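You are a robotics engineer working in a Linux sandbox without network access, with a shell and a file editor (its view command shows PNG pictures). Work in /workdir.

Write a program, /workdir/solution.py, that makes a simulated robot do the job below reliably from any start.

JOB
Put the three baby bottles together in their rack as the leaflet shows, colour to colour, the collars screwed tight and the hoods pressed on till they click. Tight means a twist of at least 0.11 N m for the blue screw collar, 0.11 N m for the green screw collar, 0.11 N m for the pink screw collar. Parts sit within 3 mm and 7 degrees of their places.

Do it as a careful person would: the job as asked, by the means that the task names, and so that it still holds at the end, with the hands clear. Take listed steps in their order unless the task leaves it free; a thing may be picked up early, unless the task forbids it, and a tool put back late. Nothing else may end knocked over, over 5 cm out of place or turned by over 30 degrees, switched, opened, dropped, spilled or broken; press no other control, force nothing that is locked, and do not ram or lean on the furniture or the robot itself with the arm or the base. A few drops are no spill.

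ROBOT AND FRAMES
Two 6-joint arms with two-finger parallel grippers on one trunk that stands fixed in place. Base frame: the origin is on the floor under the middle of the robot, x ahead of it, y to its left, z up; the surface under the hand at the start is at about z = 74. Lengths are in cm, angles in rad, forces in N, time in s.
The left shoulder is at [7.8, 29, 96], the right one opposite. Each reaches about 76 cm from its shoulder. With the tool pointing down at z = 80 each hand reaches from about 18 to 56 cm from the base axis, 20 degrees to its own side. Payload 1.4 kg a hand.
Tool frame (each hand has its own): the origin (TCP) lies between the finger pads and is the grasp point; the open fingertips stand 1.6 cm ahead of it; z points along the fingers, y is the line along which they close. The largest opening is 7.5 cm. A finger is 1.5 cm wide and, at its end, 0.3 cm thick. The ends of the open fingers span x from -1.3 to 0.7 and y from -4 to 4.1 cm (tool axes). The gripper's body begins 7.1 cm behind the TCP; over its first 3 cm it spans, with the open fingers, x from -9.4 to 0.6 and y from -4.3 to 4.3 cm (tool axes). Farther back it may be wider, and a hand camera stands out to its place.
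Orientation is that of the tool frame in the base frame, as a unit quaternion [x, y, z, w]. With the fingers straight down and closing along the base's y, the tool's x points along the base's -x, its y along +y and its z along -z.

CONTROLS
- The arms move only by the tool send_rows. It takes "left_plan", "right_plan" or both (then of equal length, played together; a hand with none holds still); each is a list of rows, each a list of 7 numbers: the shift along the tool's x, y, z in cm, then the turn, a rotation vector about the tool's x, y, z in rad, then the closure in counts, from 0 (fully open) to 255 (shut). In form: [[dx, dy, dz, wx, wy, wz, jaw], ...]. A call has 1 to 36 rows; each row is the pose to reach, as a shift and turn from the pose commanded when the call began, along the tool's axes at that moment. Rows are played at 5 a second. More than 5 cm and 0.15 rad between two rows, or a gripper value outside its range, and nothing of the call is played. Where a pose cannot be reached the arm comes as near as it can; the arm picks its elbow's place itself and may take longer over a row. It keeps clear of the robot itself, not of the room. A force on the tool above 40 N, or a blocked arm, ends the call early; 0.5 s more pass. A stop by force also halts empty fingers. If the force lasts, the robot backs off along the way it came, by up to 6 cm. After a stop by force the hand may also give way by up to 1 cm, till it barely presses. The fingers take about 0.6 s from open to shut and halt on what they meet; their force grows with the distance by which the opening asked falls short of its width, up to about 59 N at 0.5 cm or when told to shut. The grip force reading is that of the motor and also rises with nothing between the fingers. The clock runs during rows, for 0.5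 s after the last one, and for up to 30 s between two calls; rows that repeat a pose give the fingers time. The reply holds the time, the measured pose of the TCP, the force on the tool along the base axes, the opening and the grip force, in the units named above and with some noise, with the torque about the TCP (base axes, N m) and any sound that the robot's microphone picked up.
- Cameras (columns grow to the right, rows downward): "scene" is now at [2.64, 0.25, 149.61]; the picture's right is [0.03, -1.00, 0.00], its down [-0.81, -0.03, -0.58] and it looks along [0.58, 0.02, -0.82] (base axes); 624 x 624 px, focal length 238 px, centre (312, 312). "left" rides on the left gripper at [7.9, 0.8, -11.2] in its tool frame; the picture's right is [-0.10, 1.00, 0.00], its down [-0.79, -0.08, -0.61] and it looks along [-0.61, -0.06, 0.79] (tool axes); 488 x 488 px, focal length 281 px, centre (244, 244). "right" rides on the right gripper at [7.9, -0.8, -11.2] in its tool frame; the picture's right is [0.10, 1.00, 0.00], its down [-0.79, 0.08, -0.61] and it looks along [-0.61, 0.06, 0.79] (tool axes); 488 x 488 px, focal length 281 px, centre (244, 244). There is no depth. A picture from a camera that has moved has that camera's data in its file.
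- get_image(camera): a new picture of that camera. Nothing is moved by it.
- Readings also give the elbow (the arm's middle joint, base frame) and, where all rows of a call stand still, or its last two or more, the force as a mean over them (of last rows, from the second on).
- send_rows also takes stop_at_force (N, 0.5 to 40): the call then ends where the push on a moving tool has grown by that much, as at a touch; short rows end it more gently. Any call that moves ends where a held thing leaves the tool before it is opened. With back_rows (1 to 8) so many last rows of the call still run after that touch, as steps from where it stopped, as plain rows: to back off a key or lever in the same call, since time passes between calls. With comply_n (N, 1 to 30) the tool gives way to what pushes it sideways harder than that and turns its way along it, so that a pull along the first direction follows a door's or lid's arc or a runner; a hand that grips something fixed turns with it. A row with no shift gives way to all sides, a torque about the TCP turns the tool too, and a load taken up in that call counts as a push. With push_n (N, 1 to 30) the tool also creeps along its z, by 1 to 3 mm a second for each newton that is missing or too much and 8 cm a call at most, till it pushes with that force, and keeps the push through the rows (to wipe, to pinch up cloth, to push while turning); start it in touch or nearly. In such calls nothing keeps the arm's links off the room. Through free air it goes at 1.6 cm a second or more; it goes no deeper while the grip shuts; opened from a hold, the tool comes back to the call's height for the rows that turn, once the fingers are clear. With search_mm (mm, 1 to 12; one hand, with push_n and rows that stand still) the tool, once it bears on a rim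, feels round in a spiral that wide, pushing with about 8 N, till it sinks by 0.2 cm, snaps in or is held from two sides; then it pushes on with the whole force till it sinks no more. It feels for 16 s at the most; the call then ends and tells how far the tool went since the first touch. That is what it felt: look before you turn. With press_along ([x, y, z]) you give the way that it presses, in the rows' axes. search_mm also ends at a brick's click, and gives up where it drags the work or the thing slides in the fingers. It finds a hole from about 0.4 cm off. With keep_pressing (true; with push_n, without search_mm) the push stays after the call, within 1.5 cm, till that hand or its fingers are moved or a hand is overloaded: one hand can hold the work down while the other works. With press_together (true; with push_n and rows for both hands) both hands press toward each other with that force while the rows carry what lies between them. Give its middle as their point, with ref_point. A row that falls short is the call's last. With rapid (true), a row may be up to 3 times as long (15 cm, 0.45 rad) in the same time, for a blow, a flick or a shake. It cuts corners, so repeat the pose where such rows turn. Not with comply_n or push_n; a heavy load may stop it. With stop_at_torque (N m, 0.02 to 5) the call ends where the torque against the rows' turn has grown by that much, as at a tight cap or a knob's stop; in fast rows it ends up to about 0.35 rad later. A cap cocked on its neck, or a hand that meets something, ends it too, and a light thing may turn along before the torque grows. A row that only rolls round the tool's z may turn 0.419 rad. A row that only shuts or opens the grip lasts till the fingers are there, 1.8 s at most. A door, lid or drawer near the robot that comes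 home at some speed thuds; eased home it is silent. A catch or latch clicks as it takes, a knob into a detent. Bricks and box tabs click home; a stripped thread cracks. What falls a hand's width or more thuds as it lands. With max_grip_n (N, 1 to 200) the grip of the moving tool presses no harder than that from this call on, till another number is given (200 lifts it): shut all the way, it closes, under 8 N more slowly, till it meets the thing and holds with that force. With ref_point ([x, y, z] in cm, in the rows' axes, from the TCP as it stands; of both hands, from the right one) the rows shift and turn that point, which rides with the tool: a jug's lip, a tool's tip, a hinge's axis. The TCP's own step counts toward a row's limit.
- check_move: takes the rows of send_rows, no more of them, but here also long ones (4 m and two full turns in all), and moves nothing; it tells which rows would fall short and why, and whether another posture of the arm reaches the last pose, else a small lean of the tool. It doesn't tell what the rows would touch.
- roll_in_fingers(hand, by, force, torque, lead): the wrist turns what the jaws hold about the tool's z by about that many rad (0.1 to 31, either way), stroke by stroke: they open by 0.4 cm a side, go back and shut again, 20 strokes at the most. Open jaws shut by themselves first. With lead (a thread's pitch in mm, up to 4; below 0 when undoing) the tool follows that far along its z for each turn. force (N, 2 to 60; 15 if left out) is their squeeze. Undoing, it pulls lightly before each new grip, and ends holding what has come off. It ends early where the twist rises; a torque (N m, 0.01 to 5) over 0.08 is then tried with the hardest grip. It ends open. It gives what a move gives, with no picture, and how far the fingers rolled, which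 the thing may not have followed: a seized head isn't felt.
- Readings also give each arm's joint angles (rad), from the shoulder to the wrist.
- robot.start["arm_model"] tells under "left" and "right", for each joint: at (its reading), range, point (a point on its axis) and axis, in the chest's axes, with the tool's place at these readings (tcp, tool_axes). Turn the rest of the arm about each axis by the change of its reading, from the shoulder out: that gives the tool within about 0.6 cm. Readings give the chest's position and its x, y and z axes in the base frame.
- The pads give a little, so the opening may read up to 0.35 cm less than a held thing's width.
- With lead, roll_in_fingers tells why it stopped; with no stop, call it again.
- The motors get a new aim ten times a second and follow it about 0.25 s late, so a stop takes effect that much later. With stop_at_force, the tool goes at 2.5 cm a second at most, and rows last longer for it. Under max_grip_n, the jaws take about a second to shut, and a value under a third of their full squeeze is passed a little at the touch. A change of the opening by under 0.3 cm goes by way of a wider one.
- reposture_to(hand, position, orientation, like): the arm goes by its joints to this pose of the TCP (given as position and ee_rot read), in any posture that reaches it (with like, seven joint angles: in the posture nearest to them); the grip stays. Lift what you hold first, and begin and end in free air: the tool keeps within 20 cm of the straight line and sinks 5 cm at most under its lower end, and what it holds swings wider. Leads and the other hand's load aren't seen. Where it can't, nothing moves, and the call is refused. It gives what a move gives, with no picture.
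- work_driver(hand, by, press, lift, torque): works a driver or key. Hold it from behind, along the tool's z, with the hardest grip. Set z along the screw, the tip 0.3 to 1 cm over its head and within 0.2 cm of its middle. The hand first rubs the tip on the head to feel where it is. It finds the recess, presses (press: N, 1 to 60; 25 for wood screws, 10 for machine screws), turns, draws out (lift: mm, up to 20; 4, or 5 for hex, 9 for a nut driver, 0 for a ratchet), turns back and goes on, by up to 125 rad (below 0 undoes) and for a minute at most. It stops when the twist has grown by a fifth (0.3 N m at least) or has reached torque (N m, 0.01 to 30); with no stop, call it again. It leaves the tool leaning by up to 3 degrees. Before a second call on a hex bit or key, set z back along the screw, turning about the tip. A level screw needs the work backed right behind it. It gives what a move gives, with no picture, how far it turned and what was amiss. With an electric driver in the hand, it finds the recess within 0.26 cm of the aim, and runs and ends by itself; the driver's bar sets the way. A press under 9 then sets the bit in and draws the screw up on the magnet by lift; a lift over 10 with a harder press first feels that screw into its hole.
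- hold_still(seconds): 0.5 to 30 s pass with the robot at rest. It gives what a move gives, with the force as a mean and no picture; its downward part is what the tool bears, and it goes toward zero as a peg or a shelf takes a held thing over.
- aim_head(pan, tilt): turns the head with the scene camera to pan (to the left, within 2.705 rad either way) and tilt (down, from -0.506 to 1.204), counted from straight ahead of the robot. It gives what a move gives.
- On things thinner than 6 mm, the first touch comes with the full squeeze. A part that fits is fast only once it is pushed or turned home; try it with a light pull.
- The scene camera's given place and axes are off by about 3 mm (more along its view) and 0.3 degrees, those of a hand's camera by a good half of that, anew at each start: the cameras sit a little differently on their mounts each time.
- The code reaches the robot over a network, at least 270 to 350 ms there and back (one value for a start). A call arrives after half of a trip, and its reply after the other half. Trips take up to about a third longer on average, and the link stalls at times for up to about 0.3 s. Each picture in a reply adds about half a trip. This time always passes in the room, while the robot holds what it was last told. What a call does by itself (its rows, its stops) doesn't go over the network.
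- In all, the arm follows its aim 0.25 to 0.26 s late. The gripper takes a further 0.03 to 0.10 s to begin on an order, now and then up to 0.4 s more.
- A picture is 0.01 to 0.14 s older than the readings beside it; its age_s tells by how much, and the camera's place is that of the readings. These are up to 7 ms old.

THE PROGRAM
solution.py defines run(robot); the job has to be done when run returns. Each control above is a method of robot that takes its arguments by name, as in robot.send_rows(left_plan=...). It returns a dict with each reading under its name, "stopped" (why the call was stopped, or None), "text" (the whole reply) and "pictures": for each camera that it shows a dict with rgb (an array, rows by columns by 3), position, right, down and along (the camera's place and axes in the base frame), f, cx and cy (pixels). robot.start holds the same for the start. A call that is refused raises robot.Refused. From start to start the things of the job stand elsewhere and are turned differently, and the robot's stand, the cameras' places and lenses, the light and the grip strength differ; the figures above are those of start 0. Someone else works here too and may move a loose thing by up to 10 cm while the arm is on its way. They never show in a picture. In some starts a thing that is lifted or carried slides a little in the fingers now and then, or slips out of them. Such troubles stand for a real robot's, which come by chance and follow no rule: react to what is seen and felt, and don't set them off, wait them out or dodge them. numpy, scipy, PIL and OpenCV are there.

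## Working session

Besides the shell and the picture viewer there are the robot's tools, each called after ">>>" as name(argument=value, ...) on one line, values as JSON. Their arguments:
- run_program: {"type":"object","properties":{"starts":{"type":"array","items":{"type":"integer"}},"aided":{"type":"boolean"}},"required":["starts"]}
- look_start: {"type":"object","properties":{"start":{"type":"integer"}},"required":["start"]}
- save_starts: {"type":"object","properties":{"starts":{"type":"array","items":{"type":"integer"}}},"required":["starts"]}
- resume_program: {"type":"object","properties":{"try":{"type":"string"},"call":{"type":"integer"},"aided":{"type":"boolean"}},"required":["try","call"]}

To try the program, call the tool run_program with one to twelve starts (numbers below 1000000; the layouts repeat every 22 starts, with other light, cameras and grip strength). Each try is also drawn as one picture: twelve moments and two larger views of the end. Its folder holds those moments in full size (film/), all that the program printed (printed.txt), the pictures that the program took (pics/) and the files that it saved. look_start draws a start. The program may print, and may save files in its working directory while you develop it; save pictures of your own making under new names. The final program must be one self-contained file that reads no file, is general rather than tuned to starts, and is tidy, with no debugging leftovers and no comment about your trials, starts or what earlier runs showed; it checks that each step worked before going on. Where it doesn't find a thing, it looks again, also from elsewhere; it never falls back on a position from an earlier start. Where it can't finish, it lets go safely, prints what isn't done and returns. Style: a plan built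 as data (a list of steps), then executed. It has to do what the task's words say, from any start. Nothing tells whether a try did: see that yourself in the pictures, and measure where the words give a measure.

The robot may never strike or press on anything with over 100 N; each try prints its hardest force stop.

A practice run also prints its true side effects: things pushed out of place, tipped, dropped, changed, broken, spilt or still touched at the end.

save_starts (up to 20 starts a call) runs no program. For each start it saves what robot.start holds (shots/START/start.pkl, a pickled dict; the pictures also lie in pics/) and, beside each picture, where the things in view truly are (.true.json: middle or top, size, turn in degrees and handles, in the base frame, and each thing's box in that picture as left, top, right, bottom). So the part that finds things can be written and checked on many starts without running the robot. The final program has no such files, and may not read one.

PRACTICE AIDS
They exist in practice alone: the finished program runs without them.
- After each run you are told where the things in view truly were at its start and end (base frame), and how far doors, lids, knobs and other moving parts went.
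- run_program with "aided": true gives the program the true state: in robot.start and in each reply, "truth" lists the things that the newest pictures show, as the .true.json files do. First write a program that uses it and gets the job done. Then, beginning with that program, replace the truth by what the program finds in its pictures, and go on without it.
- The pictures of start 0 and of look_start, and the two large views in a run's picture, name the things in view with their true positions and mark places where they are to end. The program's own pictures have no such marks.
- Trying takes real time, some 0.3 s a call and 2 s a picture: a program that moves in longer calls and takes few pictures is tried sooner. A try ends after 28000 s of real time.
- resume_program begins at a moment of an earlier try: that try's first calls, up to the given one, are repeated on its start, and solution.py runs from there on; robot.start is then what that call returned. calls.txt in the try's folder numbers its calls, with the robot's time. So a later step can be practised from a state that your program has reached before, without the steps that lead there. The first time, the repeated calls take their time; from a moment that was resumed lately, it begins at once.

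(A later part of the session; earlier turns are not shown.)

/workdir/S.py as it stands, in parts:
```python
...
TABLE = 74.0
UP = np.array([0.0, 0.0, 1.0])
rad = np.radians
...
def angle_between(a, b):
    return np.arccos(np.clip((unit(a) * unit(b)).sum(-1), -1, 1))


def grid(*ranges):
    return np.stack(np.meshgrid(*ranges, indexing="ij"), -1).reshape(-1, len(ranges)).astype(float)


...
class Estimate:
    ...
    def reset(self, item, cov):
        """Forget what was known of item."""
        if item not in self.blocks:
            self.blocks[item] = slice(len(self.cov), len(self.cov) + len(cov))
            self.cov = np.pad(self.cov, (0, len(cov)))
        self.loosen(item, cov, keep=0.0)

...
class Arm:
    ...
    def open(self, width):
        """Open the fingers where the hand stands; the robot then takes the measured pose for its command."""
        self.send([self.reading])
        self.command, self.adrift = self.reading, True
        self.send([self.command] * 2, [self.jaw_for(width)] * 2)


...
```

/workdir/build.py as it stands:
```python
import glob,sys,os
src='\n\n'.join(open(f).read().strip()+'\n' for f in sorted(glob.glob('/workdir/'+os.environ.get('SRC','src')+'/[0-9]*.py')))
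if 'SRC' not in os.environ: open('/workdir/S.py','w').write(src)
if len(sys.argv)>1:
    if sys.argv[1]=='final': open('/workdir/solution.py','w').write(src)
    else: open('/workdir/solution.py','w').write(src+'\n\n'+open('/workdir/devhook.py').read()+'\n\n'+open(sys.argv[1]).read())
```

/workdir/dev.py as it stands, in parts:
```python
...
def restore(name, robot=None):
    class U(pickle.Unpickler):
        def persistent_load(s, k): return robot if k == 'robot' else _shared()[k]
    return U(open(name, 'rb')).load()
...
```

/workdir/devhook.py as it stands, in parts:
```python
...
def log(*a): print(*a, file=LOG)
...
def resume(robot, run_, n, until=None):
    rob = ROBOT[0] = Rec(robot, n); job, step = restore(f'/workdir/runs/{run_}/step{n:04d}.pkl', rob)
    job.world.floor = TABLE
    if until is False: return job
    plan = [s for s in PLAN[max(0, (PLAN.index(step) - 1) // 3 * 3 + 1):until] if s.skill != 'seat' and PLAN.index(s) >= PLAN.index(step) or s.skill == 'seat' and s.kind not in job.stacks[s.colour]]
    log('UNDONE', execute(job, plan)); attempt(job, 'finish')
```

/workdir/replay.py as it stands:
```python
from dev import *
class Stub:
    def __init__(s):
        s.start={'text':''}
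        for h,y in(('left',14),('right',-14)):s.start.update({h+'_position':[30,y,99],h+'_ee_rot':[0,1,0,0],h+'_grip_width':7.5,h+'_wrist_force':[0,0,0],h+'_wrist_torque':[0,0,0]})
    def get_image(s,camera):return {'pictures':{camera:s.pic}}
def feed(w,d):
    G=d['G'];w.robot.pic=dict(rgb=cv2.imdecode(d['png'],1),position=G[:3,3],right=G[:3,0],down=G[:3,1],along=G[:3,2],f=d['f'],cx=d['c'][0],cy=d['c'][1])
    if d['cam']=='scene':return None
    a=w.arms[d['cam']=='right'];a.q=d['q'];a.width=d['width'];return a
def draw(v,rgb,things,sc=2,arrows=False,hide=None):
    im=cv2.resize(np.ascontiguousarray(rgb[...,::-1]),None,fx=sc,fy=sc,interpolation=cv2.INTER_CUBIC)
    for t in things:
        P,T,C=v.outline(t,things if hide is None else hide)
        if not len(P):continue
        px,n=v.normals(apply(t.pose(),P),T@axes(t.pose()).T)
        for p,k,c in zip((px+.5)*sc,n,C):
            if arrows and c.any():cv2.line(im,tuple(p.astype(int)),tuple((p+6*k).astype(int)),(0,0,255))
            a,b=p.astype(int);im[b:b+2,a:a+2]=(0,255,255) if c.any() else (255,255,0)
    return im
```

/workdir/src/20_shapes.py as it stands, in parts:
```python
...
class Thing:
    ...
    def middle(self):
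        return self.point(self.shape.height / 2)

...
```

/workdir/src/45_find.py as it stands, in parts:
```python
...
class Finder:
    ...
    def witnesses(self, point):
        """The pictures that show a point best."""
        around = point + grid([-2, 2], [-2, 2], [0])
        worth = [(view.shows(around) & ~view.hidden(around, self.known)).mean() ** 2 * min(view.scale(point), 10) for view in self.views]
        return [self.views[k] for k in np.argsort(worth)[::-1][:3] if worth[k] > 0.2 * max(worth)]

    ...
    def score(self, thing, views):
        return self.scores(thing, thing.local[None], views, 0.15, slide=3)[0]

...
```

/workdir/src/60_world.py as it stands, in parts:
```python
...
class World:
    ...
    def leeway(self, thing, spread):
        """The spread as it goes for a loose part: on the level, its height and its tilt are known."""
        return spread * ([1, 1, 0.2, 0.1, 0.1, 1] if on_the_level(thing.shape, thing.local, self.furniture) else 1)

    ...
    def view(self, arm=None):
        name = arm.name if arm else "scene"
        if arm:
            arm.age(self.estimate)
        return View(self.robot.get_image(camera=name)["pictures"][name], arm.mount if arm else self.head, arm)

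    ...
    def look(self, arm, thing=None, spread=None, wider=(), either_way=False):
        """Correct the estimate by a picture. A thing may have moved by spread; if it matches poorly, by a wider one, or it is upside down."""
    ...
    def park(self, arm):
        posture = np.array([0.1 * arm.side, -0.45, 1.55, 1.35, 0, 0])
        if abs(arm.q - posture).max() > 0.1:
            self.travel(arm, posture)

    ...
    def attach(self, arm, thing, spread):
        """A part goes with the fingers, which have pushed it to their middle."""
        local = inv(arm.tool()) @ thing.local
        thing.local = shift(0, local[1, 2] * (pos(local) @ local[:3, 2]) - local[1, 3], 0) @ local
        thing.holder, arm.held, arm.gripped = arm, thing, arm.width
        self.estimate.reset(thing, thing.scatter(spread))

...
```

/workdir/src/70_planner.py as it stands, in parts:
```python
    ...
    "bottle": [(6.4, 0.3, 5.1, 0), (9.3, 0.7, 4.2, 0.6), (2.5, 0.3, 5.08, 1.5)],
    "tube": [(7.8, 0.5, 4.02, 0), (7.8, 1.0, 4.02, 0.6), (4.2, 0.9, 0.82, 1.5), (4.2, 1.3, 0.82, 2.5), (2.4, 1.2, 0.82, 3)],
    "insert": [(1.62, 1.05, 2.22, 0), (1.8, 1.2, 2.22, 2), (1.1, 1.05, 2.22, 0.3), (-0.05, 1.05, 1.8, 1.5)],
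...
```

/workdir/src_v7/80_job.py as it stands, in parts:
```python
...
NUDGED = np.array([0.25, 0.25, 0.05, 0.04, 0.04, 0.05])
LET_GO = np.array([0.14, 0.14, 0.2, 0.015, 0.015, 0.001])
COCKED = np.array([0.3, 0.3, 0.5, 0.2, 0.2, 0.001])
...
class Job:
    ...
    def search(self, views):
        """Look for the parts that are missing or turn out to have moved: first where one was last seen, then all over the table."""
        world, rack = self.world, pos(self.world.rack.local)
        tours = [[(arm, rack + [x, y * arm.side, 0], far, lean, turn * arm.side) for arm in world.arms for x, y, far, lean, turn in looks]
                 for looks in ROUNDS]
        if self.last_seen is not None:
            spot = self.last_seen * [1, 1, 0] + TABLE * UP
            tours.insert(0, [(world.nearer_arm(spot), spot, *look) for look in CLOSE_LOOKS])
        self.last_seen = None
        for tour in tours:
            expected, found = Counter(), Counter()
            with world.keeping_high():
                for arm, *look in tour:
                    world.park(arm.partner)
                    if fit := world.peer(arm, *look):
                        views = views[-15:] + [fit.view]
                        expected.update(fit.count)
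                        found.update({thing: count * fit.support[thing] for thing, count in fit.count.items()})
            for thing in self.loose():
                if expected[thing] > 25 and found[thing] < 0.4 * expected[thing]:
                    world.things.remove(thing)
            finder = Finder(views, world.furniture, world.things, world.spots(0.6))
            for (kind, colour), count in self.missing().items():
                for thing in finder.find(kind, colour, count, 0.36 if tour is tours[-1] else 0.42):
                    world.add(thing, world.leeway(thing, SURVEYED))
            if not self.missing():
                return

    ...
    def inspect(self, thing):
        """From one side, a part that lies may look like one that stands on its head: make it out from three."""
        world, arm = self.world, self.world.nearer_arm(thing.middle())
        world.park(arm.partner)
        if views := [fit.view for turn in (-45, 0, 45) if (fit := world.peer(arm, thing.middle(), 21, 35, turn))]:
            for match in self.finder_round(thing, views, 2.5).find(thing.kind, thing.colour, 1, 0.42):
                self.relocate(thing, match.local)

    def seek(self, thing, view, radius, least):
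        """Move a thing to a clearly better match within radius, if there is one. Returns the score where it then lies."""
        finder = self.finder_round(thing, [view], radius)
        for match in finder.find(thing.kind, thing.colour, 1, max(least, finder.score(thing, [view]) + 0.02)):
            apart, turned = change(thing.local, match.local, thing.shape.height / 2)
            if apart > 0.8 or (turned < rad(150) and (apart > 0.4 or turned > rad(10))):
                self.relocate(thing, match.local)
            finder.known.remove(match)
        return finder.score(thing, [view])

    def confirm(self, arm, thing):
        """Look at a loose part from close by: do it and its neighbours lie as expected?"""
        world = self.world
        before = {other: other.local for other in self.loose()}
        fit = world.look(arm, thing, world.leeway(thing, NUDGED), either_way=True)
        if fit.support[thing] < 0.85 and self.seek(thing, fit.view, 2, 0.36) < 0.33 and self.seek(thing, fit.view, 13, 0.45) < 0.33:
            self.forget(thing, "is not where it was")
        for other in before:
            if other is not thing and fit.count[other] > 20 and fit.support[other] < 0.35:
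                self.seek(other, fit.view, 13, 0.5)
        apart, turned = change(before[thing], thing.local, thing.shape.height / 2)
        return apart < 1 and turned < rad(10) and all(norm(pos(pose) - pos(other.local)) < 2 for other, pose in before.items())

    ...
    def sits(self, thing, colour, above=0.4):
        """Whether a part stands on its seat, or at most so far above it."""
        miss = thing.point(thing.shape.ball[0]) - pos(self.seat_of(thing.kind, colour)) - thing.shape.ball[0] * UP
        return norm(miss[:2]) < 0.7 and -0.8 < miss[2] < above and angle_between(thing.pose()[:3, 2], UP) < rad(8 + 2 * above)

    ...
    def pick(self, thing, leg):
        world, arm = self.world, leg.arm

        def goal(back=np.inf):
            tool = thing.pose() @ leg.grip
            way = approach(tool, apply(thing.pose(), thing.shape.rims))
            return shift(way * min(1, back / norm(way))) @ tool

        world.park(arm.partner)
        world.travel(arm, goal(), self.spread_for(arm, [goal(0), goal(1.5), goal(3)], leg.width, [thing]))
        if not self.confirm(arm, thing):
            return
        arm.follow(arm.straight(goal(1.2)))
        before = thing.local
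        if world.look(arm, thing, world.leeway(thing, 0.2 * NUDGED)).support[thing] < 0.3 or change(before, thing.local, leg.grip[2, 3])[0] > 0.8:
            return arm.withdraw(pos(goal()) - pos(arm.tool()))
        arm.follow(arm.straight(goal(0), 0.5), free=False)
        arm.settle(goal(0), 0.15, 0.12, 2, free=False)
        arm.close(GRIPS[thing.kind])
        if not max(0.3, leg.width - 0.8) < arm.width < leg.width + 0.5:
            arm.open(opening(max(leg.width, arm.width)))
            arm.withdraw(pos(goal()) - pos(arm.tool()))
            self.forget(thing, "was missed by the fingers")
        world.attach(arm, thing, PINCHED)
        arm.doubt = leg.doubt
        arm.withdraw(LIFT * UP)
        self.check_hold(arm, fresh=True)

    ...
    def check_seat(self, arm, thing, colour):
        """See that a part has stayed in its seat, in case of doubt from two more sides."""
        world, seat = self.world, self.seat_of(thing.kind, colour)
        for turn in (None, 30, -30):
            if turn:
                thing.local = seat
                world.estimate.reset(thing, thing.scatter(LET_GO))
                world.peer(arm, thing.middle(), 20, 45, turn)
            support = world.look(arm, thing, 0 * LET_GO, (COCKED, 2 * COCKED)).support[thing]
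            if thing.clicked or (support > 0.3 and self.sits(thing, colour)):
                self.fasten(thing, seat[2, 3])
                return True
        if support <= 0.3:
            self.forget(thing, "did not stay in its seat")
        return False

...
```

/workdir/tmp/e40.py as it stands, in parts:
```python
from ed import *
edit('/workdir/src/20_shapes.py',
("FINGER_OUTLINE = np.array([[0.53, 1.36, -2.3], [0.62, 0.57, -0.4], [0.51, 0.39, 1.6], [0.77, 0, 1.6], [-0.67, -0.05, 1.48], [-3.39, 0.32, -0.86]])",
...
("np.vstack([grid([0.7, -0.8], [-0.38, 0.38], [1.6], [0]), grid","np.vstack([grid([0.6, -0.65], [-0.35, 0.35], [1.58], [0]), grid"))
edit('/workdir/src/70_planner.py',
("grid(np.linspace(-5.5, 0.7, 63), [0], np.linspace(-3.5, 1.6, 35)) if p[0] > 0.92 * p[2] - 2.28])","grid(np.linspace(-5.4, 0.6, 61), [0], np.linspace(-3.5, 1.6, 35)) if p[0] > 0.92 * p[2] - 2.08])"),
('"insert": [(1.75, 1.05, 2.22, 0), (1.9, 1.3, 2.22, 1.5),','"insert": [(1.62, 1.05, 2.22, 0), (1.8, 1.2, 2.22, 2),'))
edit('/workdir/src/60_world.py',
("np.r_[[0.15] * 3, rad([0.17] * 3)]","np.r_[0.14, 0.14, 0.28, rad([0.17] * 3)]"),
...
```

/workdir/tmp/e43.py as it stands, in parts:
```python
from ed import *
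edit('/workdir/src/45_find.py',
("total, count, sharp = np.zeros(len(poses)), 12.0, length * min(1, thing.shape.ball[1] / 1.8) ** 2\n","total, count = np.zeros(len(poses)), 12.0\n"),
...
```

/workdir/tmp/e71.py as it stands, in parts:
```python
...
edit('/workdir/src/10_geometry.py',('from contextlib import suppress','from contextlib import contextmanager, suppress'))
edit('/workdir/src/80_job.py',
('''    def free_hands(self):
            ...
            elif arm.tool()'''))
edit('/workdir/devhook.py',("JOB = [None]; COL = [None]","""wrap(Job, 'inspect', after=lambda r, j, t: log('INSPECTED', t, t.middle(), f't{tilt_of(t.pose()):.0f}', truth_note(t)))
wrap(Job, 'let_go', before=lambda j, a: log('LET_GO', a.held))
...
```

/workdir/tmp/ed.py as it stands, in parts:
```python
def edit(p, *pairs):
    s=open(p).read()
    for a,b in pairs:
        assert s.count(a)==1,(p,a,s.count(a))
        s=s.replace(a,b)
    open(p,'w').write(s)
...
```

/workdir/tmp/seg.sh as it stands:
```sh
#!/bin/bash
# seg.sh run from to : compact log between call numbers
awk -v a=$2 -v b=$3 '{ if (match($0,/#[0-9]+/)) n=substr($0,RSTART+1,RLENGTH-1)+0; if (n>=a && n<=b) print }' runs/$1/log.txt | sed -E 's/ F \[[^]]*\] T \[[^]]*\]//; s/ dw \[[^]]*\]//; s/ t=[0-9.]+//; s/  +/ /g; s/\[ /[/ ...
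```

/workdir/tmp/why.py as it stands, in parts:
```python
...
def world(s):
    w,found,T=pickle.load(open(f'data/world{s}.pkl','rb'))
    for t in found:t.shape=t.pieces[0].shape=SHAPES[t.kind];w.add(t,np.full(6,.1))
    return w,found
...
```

View /workdir/tmp/m.png

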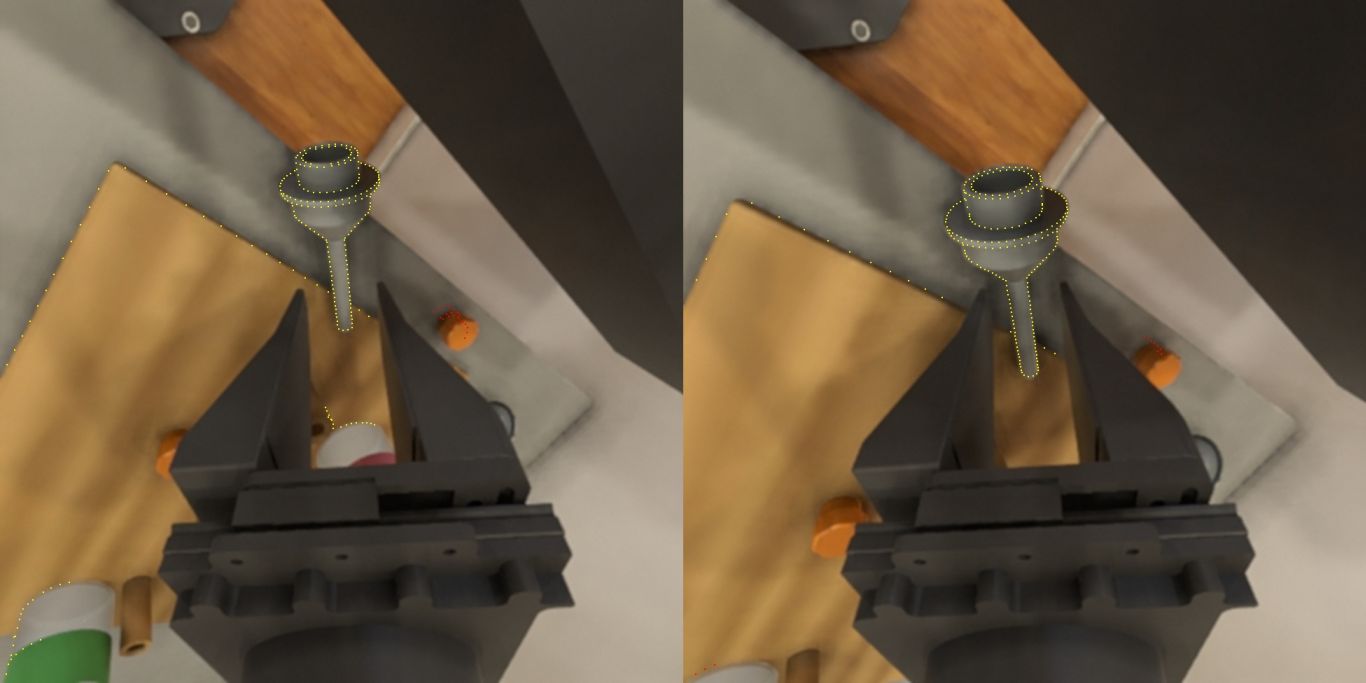

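```bash
cd /workdir && bash tmp/seg.sh 043_start73 468 487 170 | grep -v " [lr] [0-9]*r at" | tail -16; bash tmp/seg.sh 043_start73 553 585 150 | grep -v " [lr] [0-9]*r at" | head -34; cd tmp; python3 - <<'EOF'
from dev import *
for n in (487,560,600,700,815,830):
    f=[f for f in sorted(glob.glob('/workdir/runs/043_start73/snap/*.pkl')) if int(f[-8:-4])>=n][0]
    T=restore(f)[3]; print(n,[(x['name'][-6:],x['centre'],x['tilt']) for x in T if abs(x['centre'][0]-51)<3 and abs(x['centre'][1]+11.6)<2])
EOF
```

```text
SET_IN insert [39.89 18.88 79.63] t85 right lean -42 w2.27 d0 final True fall 0.30 rest [52.13 -11.84 84.9] t0
 #475 LOOK q=0.91 n=852 r dp [0.25 0.2 -0.01] insert:[0. -0.01 0.]/0d s0.90n39 ERR [0.72 -0.53 -0.52] t1/170
 #477 LOOK q=0.92 n=882 r dp [-0.03 0.02 -0.] insert:[0. -0.01 0.01]/0d s0.82n40 ERR [0.68 -0.42 -0.51] t0/170
 DIP [0.58 1.03 1.48] offset [0.12 0.02 1.58]
 dipped [-0.08 0. 0.72]
 #481 LOOK q=0.92 n=877 r dp [-0.03 0.02 0.] insert:[-0.01 -0. -0.01]/0d s0.85n39 ERR [0.72 -0.44 -0.53] t1/170
 sits False insert [-0.11 0. 0.72] t1.0 0.55
 WRIGGLE
 second guess insert 0.70 -> kept
 #483 LOOK q=0.89 n=857 r dp [0.02 -0.08 -0.01] insert:[-0. -0. -0.]/0d s0.70n37 ERR [0.7 -0.5 -0.56] t1/171
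 sits True insert [-0.14 0.04 0.38] t0.9 0.55
 ENTER insert True
 #487 LOOK q=0.91 n=1024 r dp [0.04 0.01 0.04] insert:[-0.02 0.03 0.01]/0d s0.84n31 ERR [0.71 -0.42 -0.94] t0/170
 sits True insert [-0.02 0.03 0.01] t0.1
STEP seat teat blue #487 cpu=129
PICK teat [37.41 -13. 76.37] t0 left lean 24 w3.14 d0 final True fall 0.00 rest [51.92 6.76 84.78] t0
 #553 LOOK q=0.87 n=1135 r dp [-0.21 0.02 0.07] teat:[0. -0. 0.]/0d s0.95n143 ERR [0.68 -0.52 0.04] t0/0
 #555 LOOK q=0.86 n=1131 r dp [0.03 0.05 0.03] teat:[0. -0. 0.]/0d s0.93n142 ERR [0.67 -0.51 0.01] t0/0
 DIP [0.48 1.05 1.63] offset [0.17 0.04 2.43]
 dipped [-0.13 -0.07 0.81]
 #562 LOOK q=0.85 n=1104 r dp [-0.02 0.02 -0.04] teat:[0. -0. 0.]/0d s0.93n143 ERR [0.64 -0.46 0.03] t2/1
 sits False teat [-0.08 -0.02 0.77] t1.9 0.45
 WRIGGLE
 #564 LOOK q=0.86 n=1110 r dp [0.03 -0.05 -0.02] teat:[0. -0. 0.]/0d s0.93n142 ERR [0.62 -0.45 0.06] t0/1
 sits False teat [-0.09 -0.01 0.69] t0.3 0.45
 DIP [0.48 1.06 1.63] offset [-0.09 -0.05 2.43]
 dipped [-0.36 -0.14 1.01]
 #574 LOOK q=0.87 n=1108 r dp [0. -0.03 0.01] teat:[0. 0. 0.]/0d s0.92n142 ERR [0.67 -0.49 0.08] t1/0
 sits False teat [-0.35 -0.15 1.01] t0.6 0.45
 WRIGGLE
 #576 LOOK q=0.84 n=1147 r dp [-0.01 -0.02 -0.02] teat:[0. -0. 0.]/0d s0.92n145 ERR [0.7 -0.51 0.07] t1/2
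 sits False teat [0.28 0.23 1.01] t1.3 0.45
 #583 LOOK q=0.85 n=1158 r dp [-0. -0.01 0.08] teat:[0. 0. 0.]/0d s0.92n144 ERR [0.72 -0.53 0.08] t2/3
 DIP [0.57 1.14 1.72] offset [0.28 0.14 2.52]
487 [('insert', [51.4, -11.4, 86.7], 170), ('bottle', [51.3, -11.4, 79.7], 0), ('t tube', [51.4, -11.3, 81.3], 0)]
560 [('e teat', [51.4, -11.4, 87.9], 1), ('insert', [51.4, -11.4, 86.6], 171), ('bottle', [51.3, -11.4, 79.7], 0), ('t tube', [51.4, -11.4, 81.3], 0)]
600 [('e teat', [51.3, -11.3, 88.9], 1), ('insert', [51.6, -11.2, 86.8], 173), ('bottle', [51.3, -11.3, 79.7], 0), ('t tube', [51.3, -11.3, 81.3], 0)]
700 [('e teat', [51.2, -11.4, 88.0], 1), ('insert', [51.4, -11.3, 86.7], 178), ('bottle', [51.4, -11.3, 79.7], 0), ('t tube', [51.4, -11.3, 81.3], 0)]
815 [('e teat', [51.3, -11.4, 89.0], 1), ('insert', [51.6, -11.2, 85.8], 3), ('bottle', [51.5, -11.3, 79.7], 0), ('t tube', [51.6, -11.3, 81.3], 0)]
830 [('e teat', [51.4, -11.4, 87.1], 0), ('insert', [51.4, -11.3, 85.8], 0), ('bottle', [51.5, -11.3, 79.7], 0), ('t tube', [51.5, -11.3, 81.3], 0)]
```

```bash
cd /workdir && sed -n 140,186p src/20_shapes.py && cat tmp/plall.sh && cat tmp/pl.py | head -40
```

```text
# Tints on the red-green and yellow-blue axes, counted from the grey of the table; (0, 0) stands for none.
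TINTS = {"blue": (-0.58, -0.66), "green": (-0.68, 0.26), "pink": (0.76, 0.04), "insert": (0.63, 1.05), "teat": (0.22, 0.44),
         "tube": (-0.06, -0.1), "bottle": (-0.05, -0.1), "board": (0.33, 0.59), None: (0, 0)}
COLOURS = ("blue", "green", "pink")


class Piece:
    """A shape at an offset, with a tint for each sort of its edges."""

    def __init__(self, shape, offset=(0, 0, 0), body=None, band=None, depth=1.0):
        self.shape, self.offset = shape, shift(offset)
        self.tints = depth * np.array([TINTS[None], TINTS[body], TINTS[band]])


class Thing:
    """A rigid thing; its pose is in the tool's frame while it is held."""

    def __init__(self, kind, pose, colour=None, pieces=None):
        self.kind, self.colour, self.local = kind, colour, pose
        self.pieces = pieces or [Piece(SHAPES[kind], body=kind if kind in TINTS else colour, band=colour, depth=0.45 if kind == "hood" else 1)]
        self.shape = self.pieces[0].shape
        self.holder = None
        self.seated = self.clicked = False

    def __str__(self):
        return f"{self.colour} {self.kind}" if self.colour else self.kind

    def pose(self):
        return self.holder.tool() @ self.local if self.holder else self.local

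    def point(self, height):
        return pos(self.pose() @ shift(0, 0, height))

    def middle(self):
        return self.point(self.shape.height / 2)

    def nudge(self, d):
        self.local = displaced(self.local, d)

    def scatter(self, spread):
        """The covariance of the pose under shifts and turns of this spread, about the TCP if held, else about the middle."""
        link = np.eye(6)
        link[:3, 3:] = np.cross(np.eye(3), pos(self.local) - (0 if self.holder else self.middle())).T
        return link @ np.diag(np.square(spread)) @ link.T

    def distance(self, points):
        return np.min([piece.shape.distance(apply(inv(self.pose() @ piece.offset), points)) for piece in self.pieces], 0)
python3 build.py; (python3 tmp/pl.py $(seq 0 2 21) > tmp/a.txt 2>&1 & python3 tmp/pl.py $(seq 1 2 21) > tmp/b.txt 2>&1; wait); cat tmp/a.txt tmp/b.txt | paste -sd' ' | sed 's/ \([0-9]\+\)    \([0-9]\+s\)/\n\1 \2/g; s/    / | /g'
from replay import *
import time
H={"bottle":0,"tube":2.0,"insert":10.07,"teat":9.97,"collar":8.65,"hood":10.6}
def do(s,verbose=False):
    w,found,T=pickle.load(open(f'data/world{s}.pkl','rb'));t0=time.time()
    for t in found:
        t.shape=t.pieces[0].shape=SHAPES[t.kind]
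        tr=[x for x in T if kind_of(x['name'])==t.kind and norm(t.middle()-x['centre'])<1.5]
        if tr and t.kind=='insert' and abs(np.degrees(angle_between(t.local[:3,2],UP))-tr[0]['tilt'])>90:t.local=true_pose(tr[0])
        w.add(t,np.full(6,.1))
    stacks={c:[] for c in COLOURS};out=[]
    seat=lambda k,c:shift(pos(w.rack.local@shift(0,(1-COLOURS.index(c))*RING_PITCH,0.8+H[k])))
    for k in H:
        for c in COLOURS:
            cand=[t for t in found if t.kind==k and not t.seated and t.colour in(None,c)]
            if not cand:out.append(f'NONE {k}');continue
            if len(cand)>1:
                free=[x for x in COLOURS if not any(t.kind==k for t in stacks[x])]
                M=np.array([[min(Planner(w,t,seat(k,x),stacks[x]).cheapest()[0],15) for t in cand] for x in free])
                i,j=linear_sum_assignment(M);t=cand[j[list(i).index(free.index(c))]] if free.index(c) in i else cand[0]
            else:t=cand[0]
            t1=time.time();P=Planner(w,t,seat(k,c),stacks[c]);cost,legs=P.cheapest();d=cost
            if cost>7:P.add_relays();cost,legs=P.cheapest()
            desc=' '.join(f"{l.arm.name[0]}{np.degrees(np.arctan2(-l.grip[2,0],-l.grip[2,2])):.0f}"+(f'd{l.doubt:g}' if l.doubt else '')+(f'f{l.fall:.1f}' if l.final and l.fall else '') for l in legs)
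            if verbose or len(legs)!=1 or cost>8:out.append(f'{t}{t.middle()[:2].round().astype(int)}t{np.degrees(angle_between(t.local[:3,2],UP)):.0f}>{c[0]} {d:.0f}/{cost:.1f} [{desc}] {time.time()-t1:.0f}s')
            t.local=seat(k,c);t.seated=True;stacks[c].append(t)
    print(s,f'{time.time()-t0:.0f}s',*out,sep='\n   ',flush=True)
for s in sys.argv[1:]:do(int(s),len(sys.argv)==2)
```

```bash
cd /workdir && cat > tmp/e44.py <<'EOF'
from ed import *
edit('/workdir/src/20_shapes.py',("        self.holder = None\n","        self.holder, self.inspections = None, 0\n"))
edit('/workdir/src/60_world.py',("        thing.holder, arm.held, arm.gripped = arm, thing, arm.width\n","        thing.holder, thing.inspections, arm.held, arm.gripped = arm, 0, thing, arm.width\n"))
edit('/workdir/src/45_find.py',("if worth[k] > 0.2 * max(worth)]","if worth[k] >= 0.2 * max(worth)]"))
edit('/workdir/src/70_planner.py',("(4.2, 0.9, 0.82, 1.5), (4.2, 1.3, 0.82, 2.5), (2.4, 1.2, 0.82, 3)]","(4.2, 0.7, 0.82, 1.4), (4.2, 0.95, 0.82, 2.2), (2.4, 1.05, 0.82, 4.5)]"))
edit('/workdir/src/80_job.py',
("""        world.park(arm.partner)
        if views := [""","""        world.park(arm.partner)
        thing.inspections += 1
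        if views := ["""),
("finder.score(thing, [view]) + 0.02)):","finder.score(thing, [view]) + 0.02 + 0.05 * thing.inspections)):"),
("world.leeway(thing, NUDGED), either_way=True)","world.leeway(thing, NUDGED), either_way=thing.inspections < 2)"),
("""        return apart < 1 and turned < rad(10) and all(""","""        if turned > rad(35):
            self.inspect(thing)
        return apart < 1 and turned < rad(10) and all("""),
("if not max(0.3, leg.width - 0.8) < arm.width < leg.width + 0.5:","if not leg.width - 0.42 < arm.width < leg.width + 0.5:"),
("""            support = world.look(arm, thing, 0 * LET_GO, (COCKED, 2 * COCKED)).support[thing]
            if thing.clicked or (support > 0.3 and self.sits(thing, colour)):
""","""            fit = world.look(arm, thing, 0 * LET_GO, (COCKED, 2 * COCKED))
            support, aslant = fit.support[thing], turn or angle_between(fit.view.eye - thing.middle(), UP) > rad(30)
            if thing.clicked or (aslant and support > 0.3 and self.sits(thing, colour)):
"""))
edit('/workdir/devhook.py',("    job.world.floor = TABLE\n","""    job.world.floor = TABLE
    for t in job.world.things: t.inspections = getattr(t, 'inspections', 0)
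    if run_ < '047':
        for a in job.world.arms:
            job.world.estimate.reset(a.mount, np.r_[0.2, 0.2, 0.3, rad([0.17] * 3)]); a.extremes[:4, :3] = grid([0.6, -0.65], [-0.35, 0.35], [1.58])
"""))
EOF
cd tmp && python3 e44.py && cd .. && python3 - <<'EOF'
import glob,re,collections
d=collections.defaultdict(list)
for f in sorted(glob.glob('runs/0[34]*/log.txt')):
    cur=None
    for l in open(f):
        if l.startswith('PICK'): cur=l
        elif l.startswith('STEP'): cur=None
        m=re.search(r'closed ([\d.]+)',l)
        if m and cur:
            g=re.search(r'PICK (?:\w+ )?(\w+) \[.* w([\d.]+) d',cur)
            if g and float(m[1])>.1: d[g[1],g[2]].append(float(m[1]))
            cur=None
for k,v in sorted(d.items()): v.sort(); print(k,len(v),v[:3],v[-3:])
EOF
bash tmp/plall.sh | cut -c1-330
```

```text
('bottle', '4.20') 3 [3.94, 3.96, 4.0] [3.94, 3.96, 4.0]
('bottle', '5.08') 4 [4.85, 4.88, 4.88] [4.88, 4.88, 4.9]
('bottle', '5.10') 114 [4.86, 4.86, 4.86] [5.04, 5.04, 5.05]
('collar', '5.06') 103 [4.86, 4.87, 4.87] [5.06, 5.08, 5.08]
('hood', '4.80') 1 [4.58] [4.58]
('hood', '4.85') 1 [4.62] [4.62]
('hood', '4.93') 98 [4.69, 4.69, 4.69] [4.87, 4.87, 4.87]
('insert', '1.80') 8 [1.66, 1.68, 1.69] [2.15, 2.16, 2.16]
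('insert', '2.22') 119 [1.64, 1.65, 1.66] [2.9, 2.91, 2.92]
('teat', '3.14') 108 [2.93, 2.94, 2.95] [3.08, 3.8, 3.9]
('tube', '0.82') 12 [0.63, 0.65, 0.66] [0.68, 0.69, 0.71]
('tube', '4.02') 119 [3.36, 3.42, 3.43] [3.82, 3.82, 4.26]
Traceback (most recent call last):   File "/workdir/tmp/pl.py", line 28, in <module> |  for s in sys.argv[1:]:do(int(s),len(sys.argv)==2) |  |  |  |  |  |    ~~^^^^^^^^^^^^^^^^^^^^^^^^^   File "/workdir/tmp/pl.py", line 22, in do |  t1=time.time();P=Planner(w,t,seat(k,c),stacks[c]);cost,legs=P.cheapest();d=cost |  |  |  |  |  | 
```

```bash
cd /workdir && tail -30 tmp/a.txt | cut -c1-200; cat tmp/plall.sh; cat tmp/pl.py; wc -l src/*
```

```text
Traceback (most recent call last):
  File "/workdir/tmp/pl.py", line 28, in <module>
    for s in sys.argv[1:]:do(int(s),len(sys.argv)==2)
                          ~~^^^^^^^^^^^^^^^^^^^^^^^^^
  File "/workdir/tmp/pl.py", line 22, in do
    t1=time.time();P=Planner(w,t,seat(k,c),stacks[c]);cost,legs=P.cheapest();d=cost
                                                                ~~~~~~~~~~^^
  File "/workdir/S.py", line 1620, in cheapest
    costs, legs = zip(*[self.price(*link) for link in chain])
                        ~~~~~~~~~~^^^^^^^
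  File "/workdir/S.py", line 1607, in price
    cost = site.examine(k, hold) + holds.costs[hold] + goal.toll + goal.examine(k, last) + holds.tilt_costs[tilt]
           ~~~~~~~~~~~~^^^^^^^^^
  File "/workdir/S.py", line 1533, in examine
    costs = self.bounds[k, hold, spins] + hindrance(planner.world, arm, q, opening(planner.holds.widths[hold]), ignore)
                                          ~~~~~~~~~^^^^^^^^^^^^^^^^^^^^^^^^^^^^^^^^^^^^^^^^^^^^^^^^^^^^^^^^^^^^^^^^^^^^
  File "/workdir/S.py", line 1463, in hindrance
    gaps = world.clearances(arm, q.reshape(-1, 6), width, ignore=ignore).reshape(q.shape[:2] + (-1,)).min(0)
           ~~~~~~~~~~~~~~~~^^^^^^^^^^^^^^^^^^^^^^^^^^^^^^^^^^^^^^^^^^^^^
  File "/workdir/S.py", line 1289, in clearances
    gaps = [(points[..., 2] - self.floor - radii).min(1)]
                              ^^^^^^^^^^
AttributeError: 'World' object has no attribute 'floor'. Did you mean: 'look'?
python3 build.py; (python3 tmp/pl.py $(seq 0 2 21) > tmp/a.txt 2>&1 & python3 tmp/pl.py $(seq 1 2 21) > tmp/b.txt 2>&1; wait); cat tmp/a.txt tmp/b.txt | paste -sd' ' | sed 's/ \([0-9]\+\)    \([0-9]\+s\)/\n\1 \2/g; s/    / | /g'
from replay import *
import time
H={"bottle":0,"tube":2.0,"insert":10.07,"teat":9.97,"collar":8.65,"hood":10.6}
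def do(s,verbose=False):
    w,found,T=pickle.load(open(f'data/world{s}.pkl','rb'));t0=time.time()
    for t in found:
        t.shape=t.pieces[0].shape=SHAPES[t.kind]
        tr=[x for x in T if kind_of(x['name'])==t.kind and norm(t.middle()-x['centre'])<1.5]
        if tr and t.kind=='insert' and abs(np.degrees(angle_between(t.local[:3,2],UP))-tr[0]['tilt'])>90:t.local=true_pose(tr[0])
        w.add(t,np.full(6,.1))
    stacks={c:[] for c in COLOURS};out=[]
    seat=lambda k,c:shift(pos(w.rack.local@shift(0,(1-COLOURS.index(c))*RING_PITCH,0.8+H[k])))
    for k in H:
        for c in COLOURS:
            cand=[t for t in found if t.kind==k and not t.seated and t.colour in(None,c)]
            if not cand:out.append(f'NONE {k}');continue
            if len(cand)>1:
                free=[x for x in COLOURS if not any(t.kind==k for t in stacks[x])]
                M=np.array([[min(Planner(w,t,seat(k,x),stacks[x]).cheapest()[0],15) for t in cand] for x in free])
                i,j=linear_sum_assignment(M);t=cand[j[list(i).index(free.index(c))]] if free.index(c) in i else cand[0]
            else:t=cand[0]
            t1=time.time();P=Planner(w,t,seat(k,c),stacks[c]);cost,legs=P.cheapest();d=cost
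            if cost>7:P.add_relays();cost,legs=P.cheapest()
            desc=' '.join(f"{l.arm.name[0]}{np.degrees(np.arctan2(-l.grip[2,0],-l.grip[2,2])):.0f}"+(f'd{l.doubt:g}' if l.doubt else '')+(f'f{l.fall:.1f}' if l.final and l.fall else '') for l in legs)
            if verbose or len(legs)!=1 or cost>8:out.append(f'{t}{t.middle()[:2].round().astype(int)}t{np.degrees(angle_between(t.local[:3,2],UP)):.0f}>{c[0]} {d:.0f}/{cost:.1f} [{desc}] {time.time()-t1:.0f}s')
            t.local=seat(k,c);t.seated=True;stacks[c].append(t)
    print(s,f'{time.time()-t0:.0f}s',*out,sep='\n   ',flush=True)
for s in sys.argv[1:]:do(int(s),len(sys.argv)==2)
   168 src/10_geometry.py
   206 src/20_shapes.py
   196 src/30_view.py
   136 src/40_fit.py
   184 src/45_find.py
   246 src/50_arm.py
   246 src/60_world.py
   233 src/70_planner.py
   517 src/80_job.py
    47 src/90_run.py
  2179 total
```

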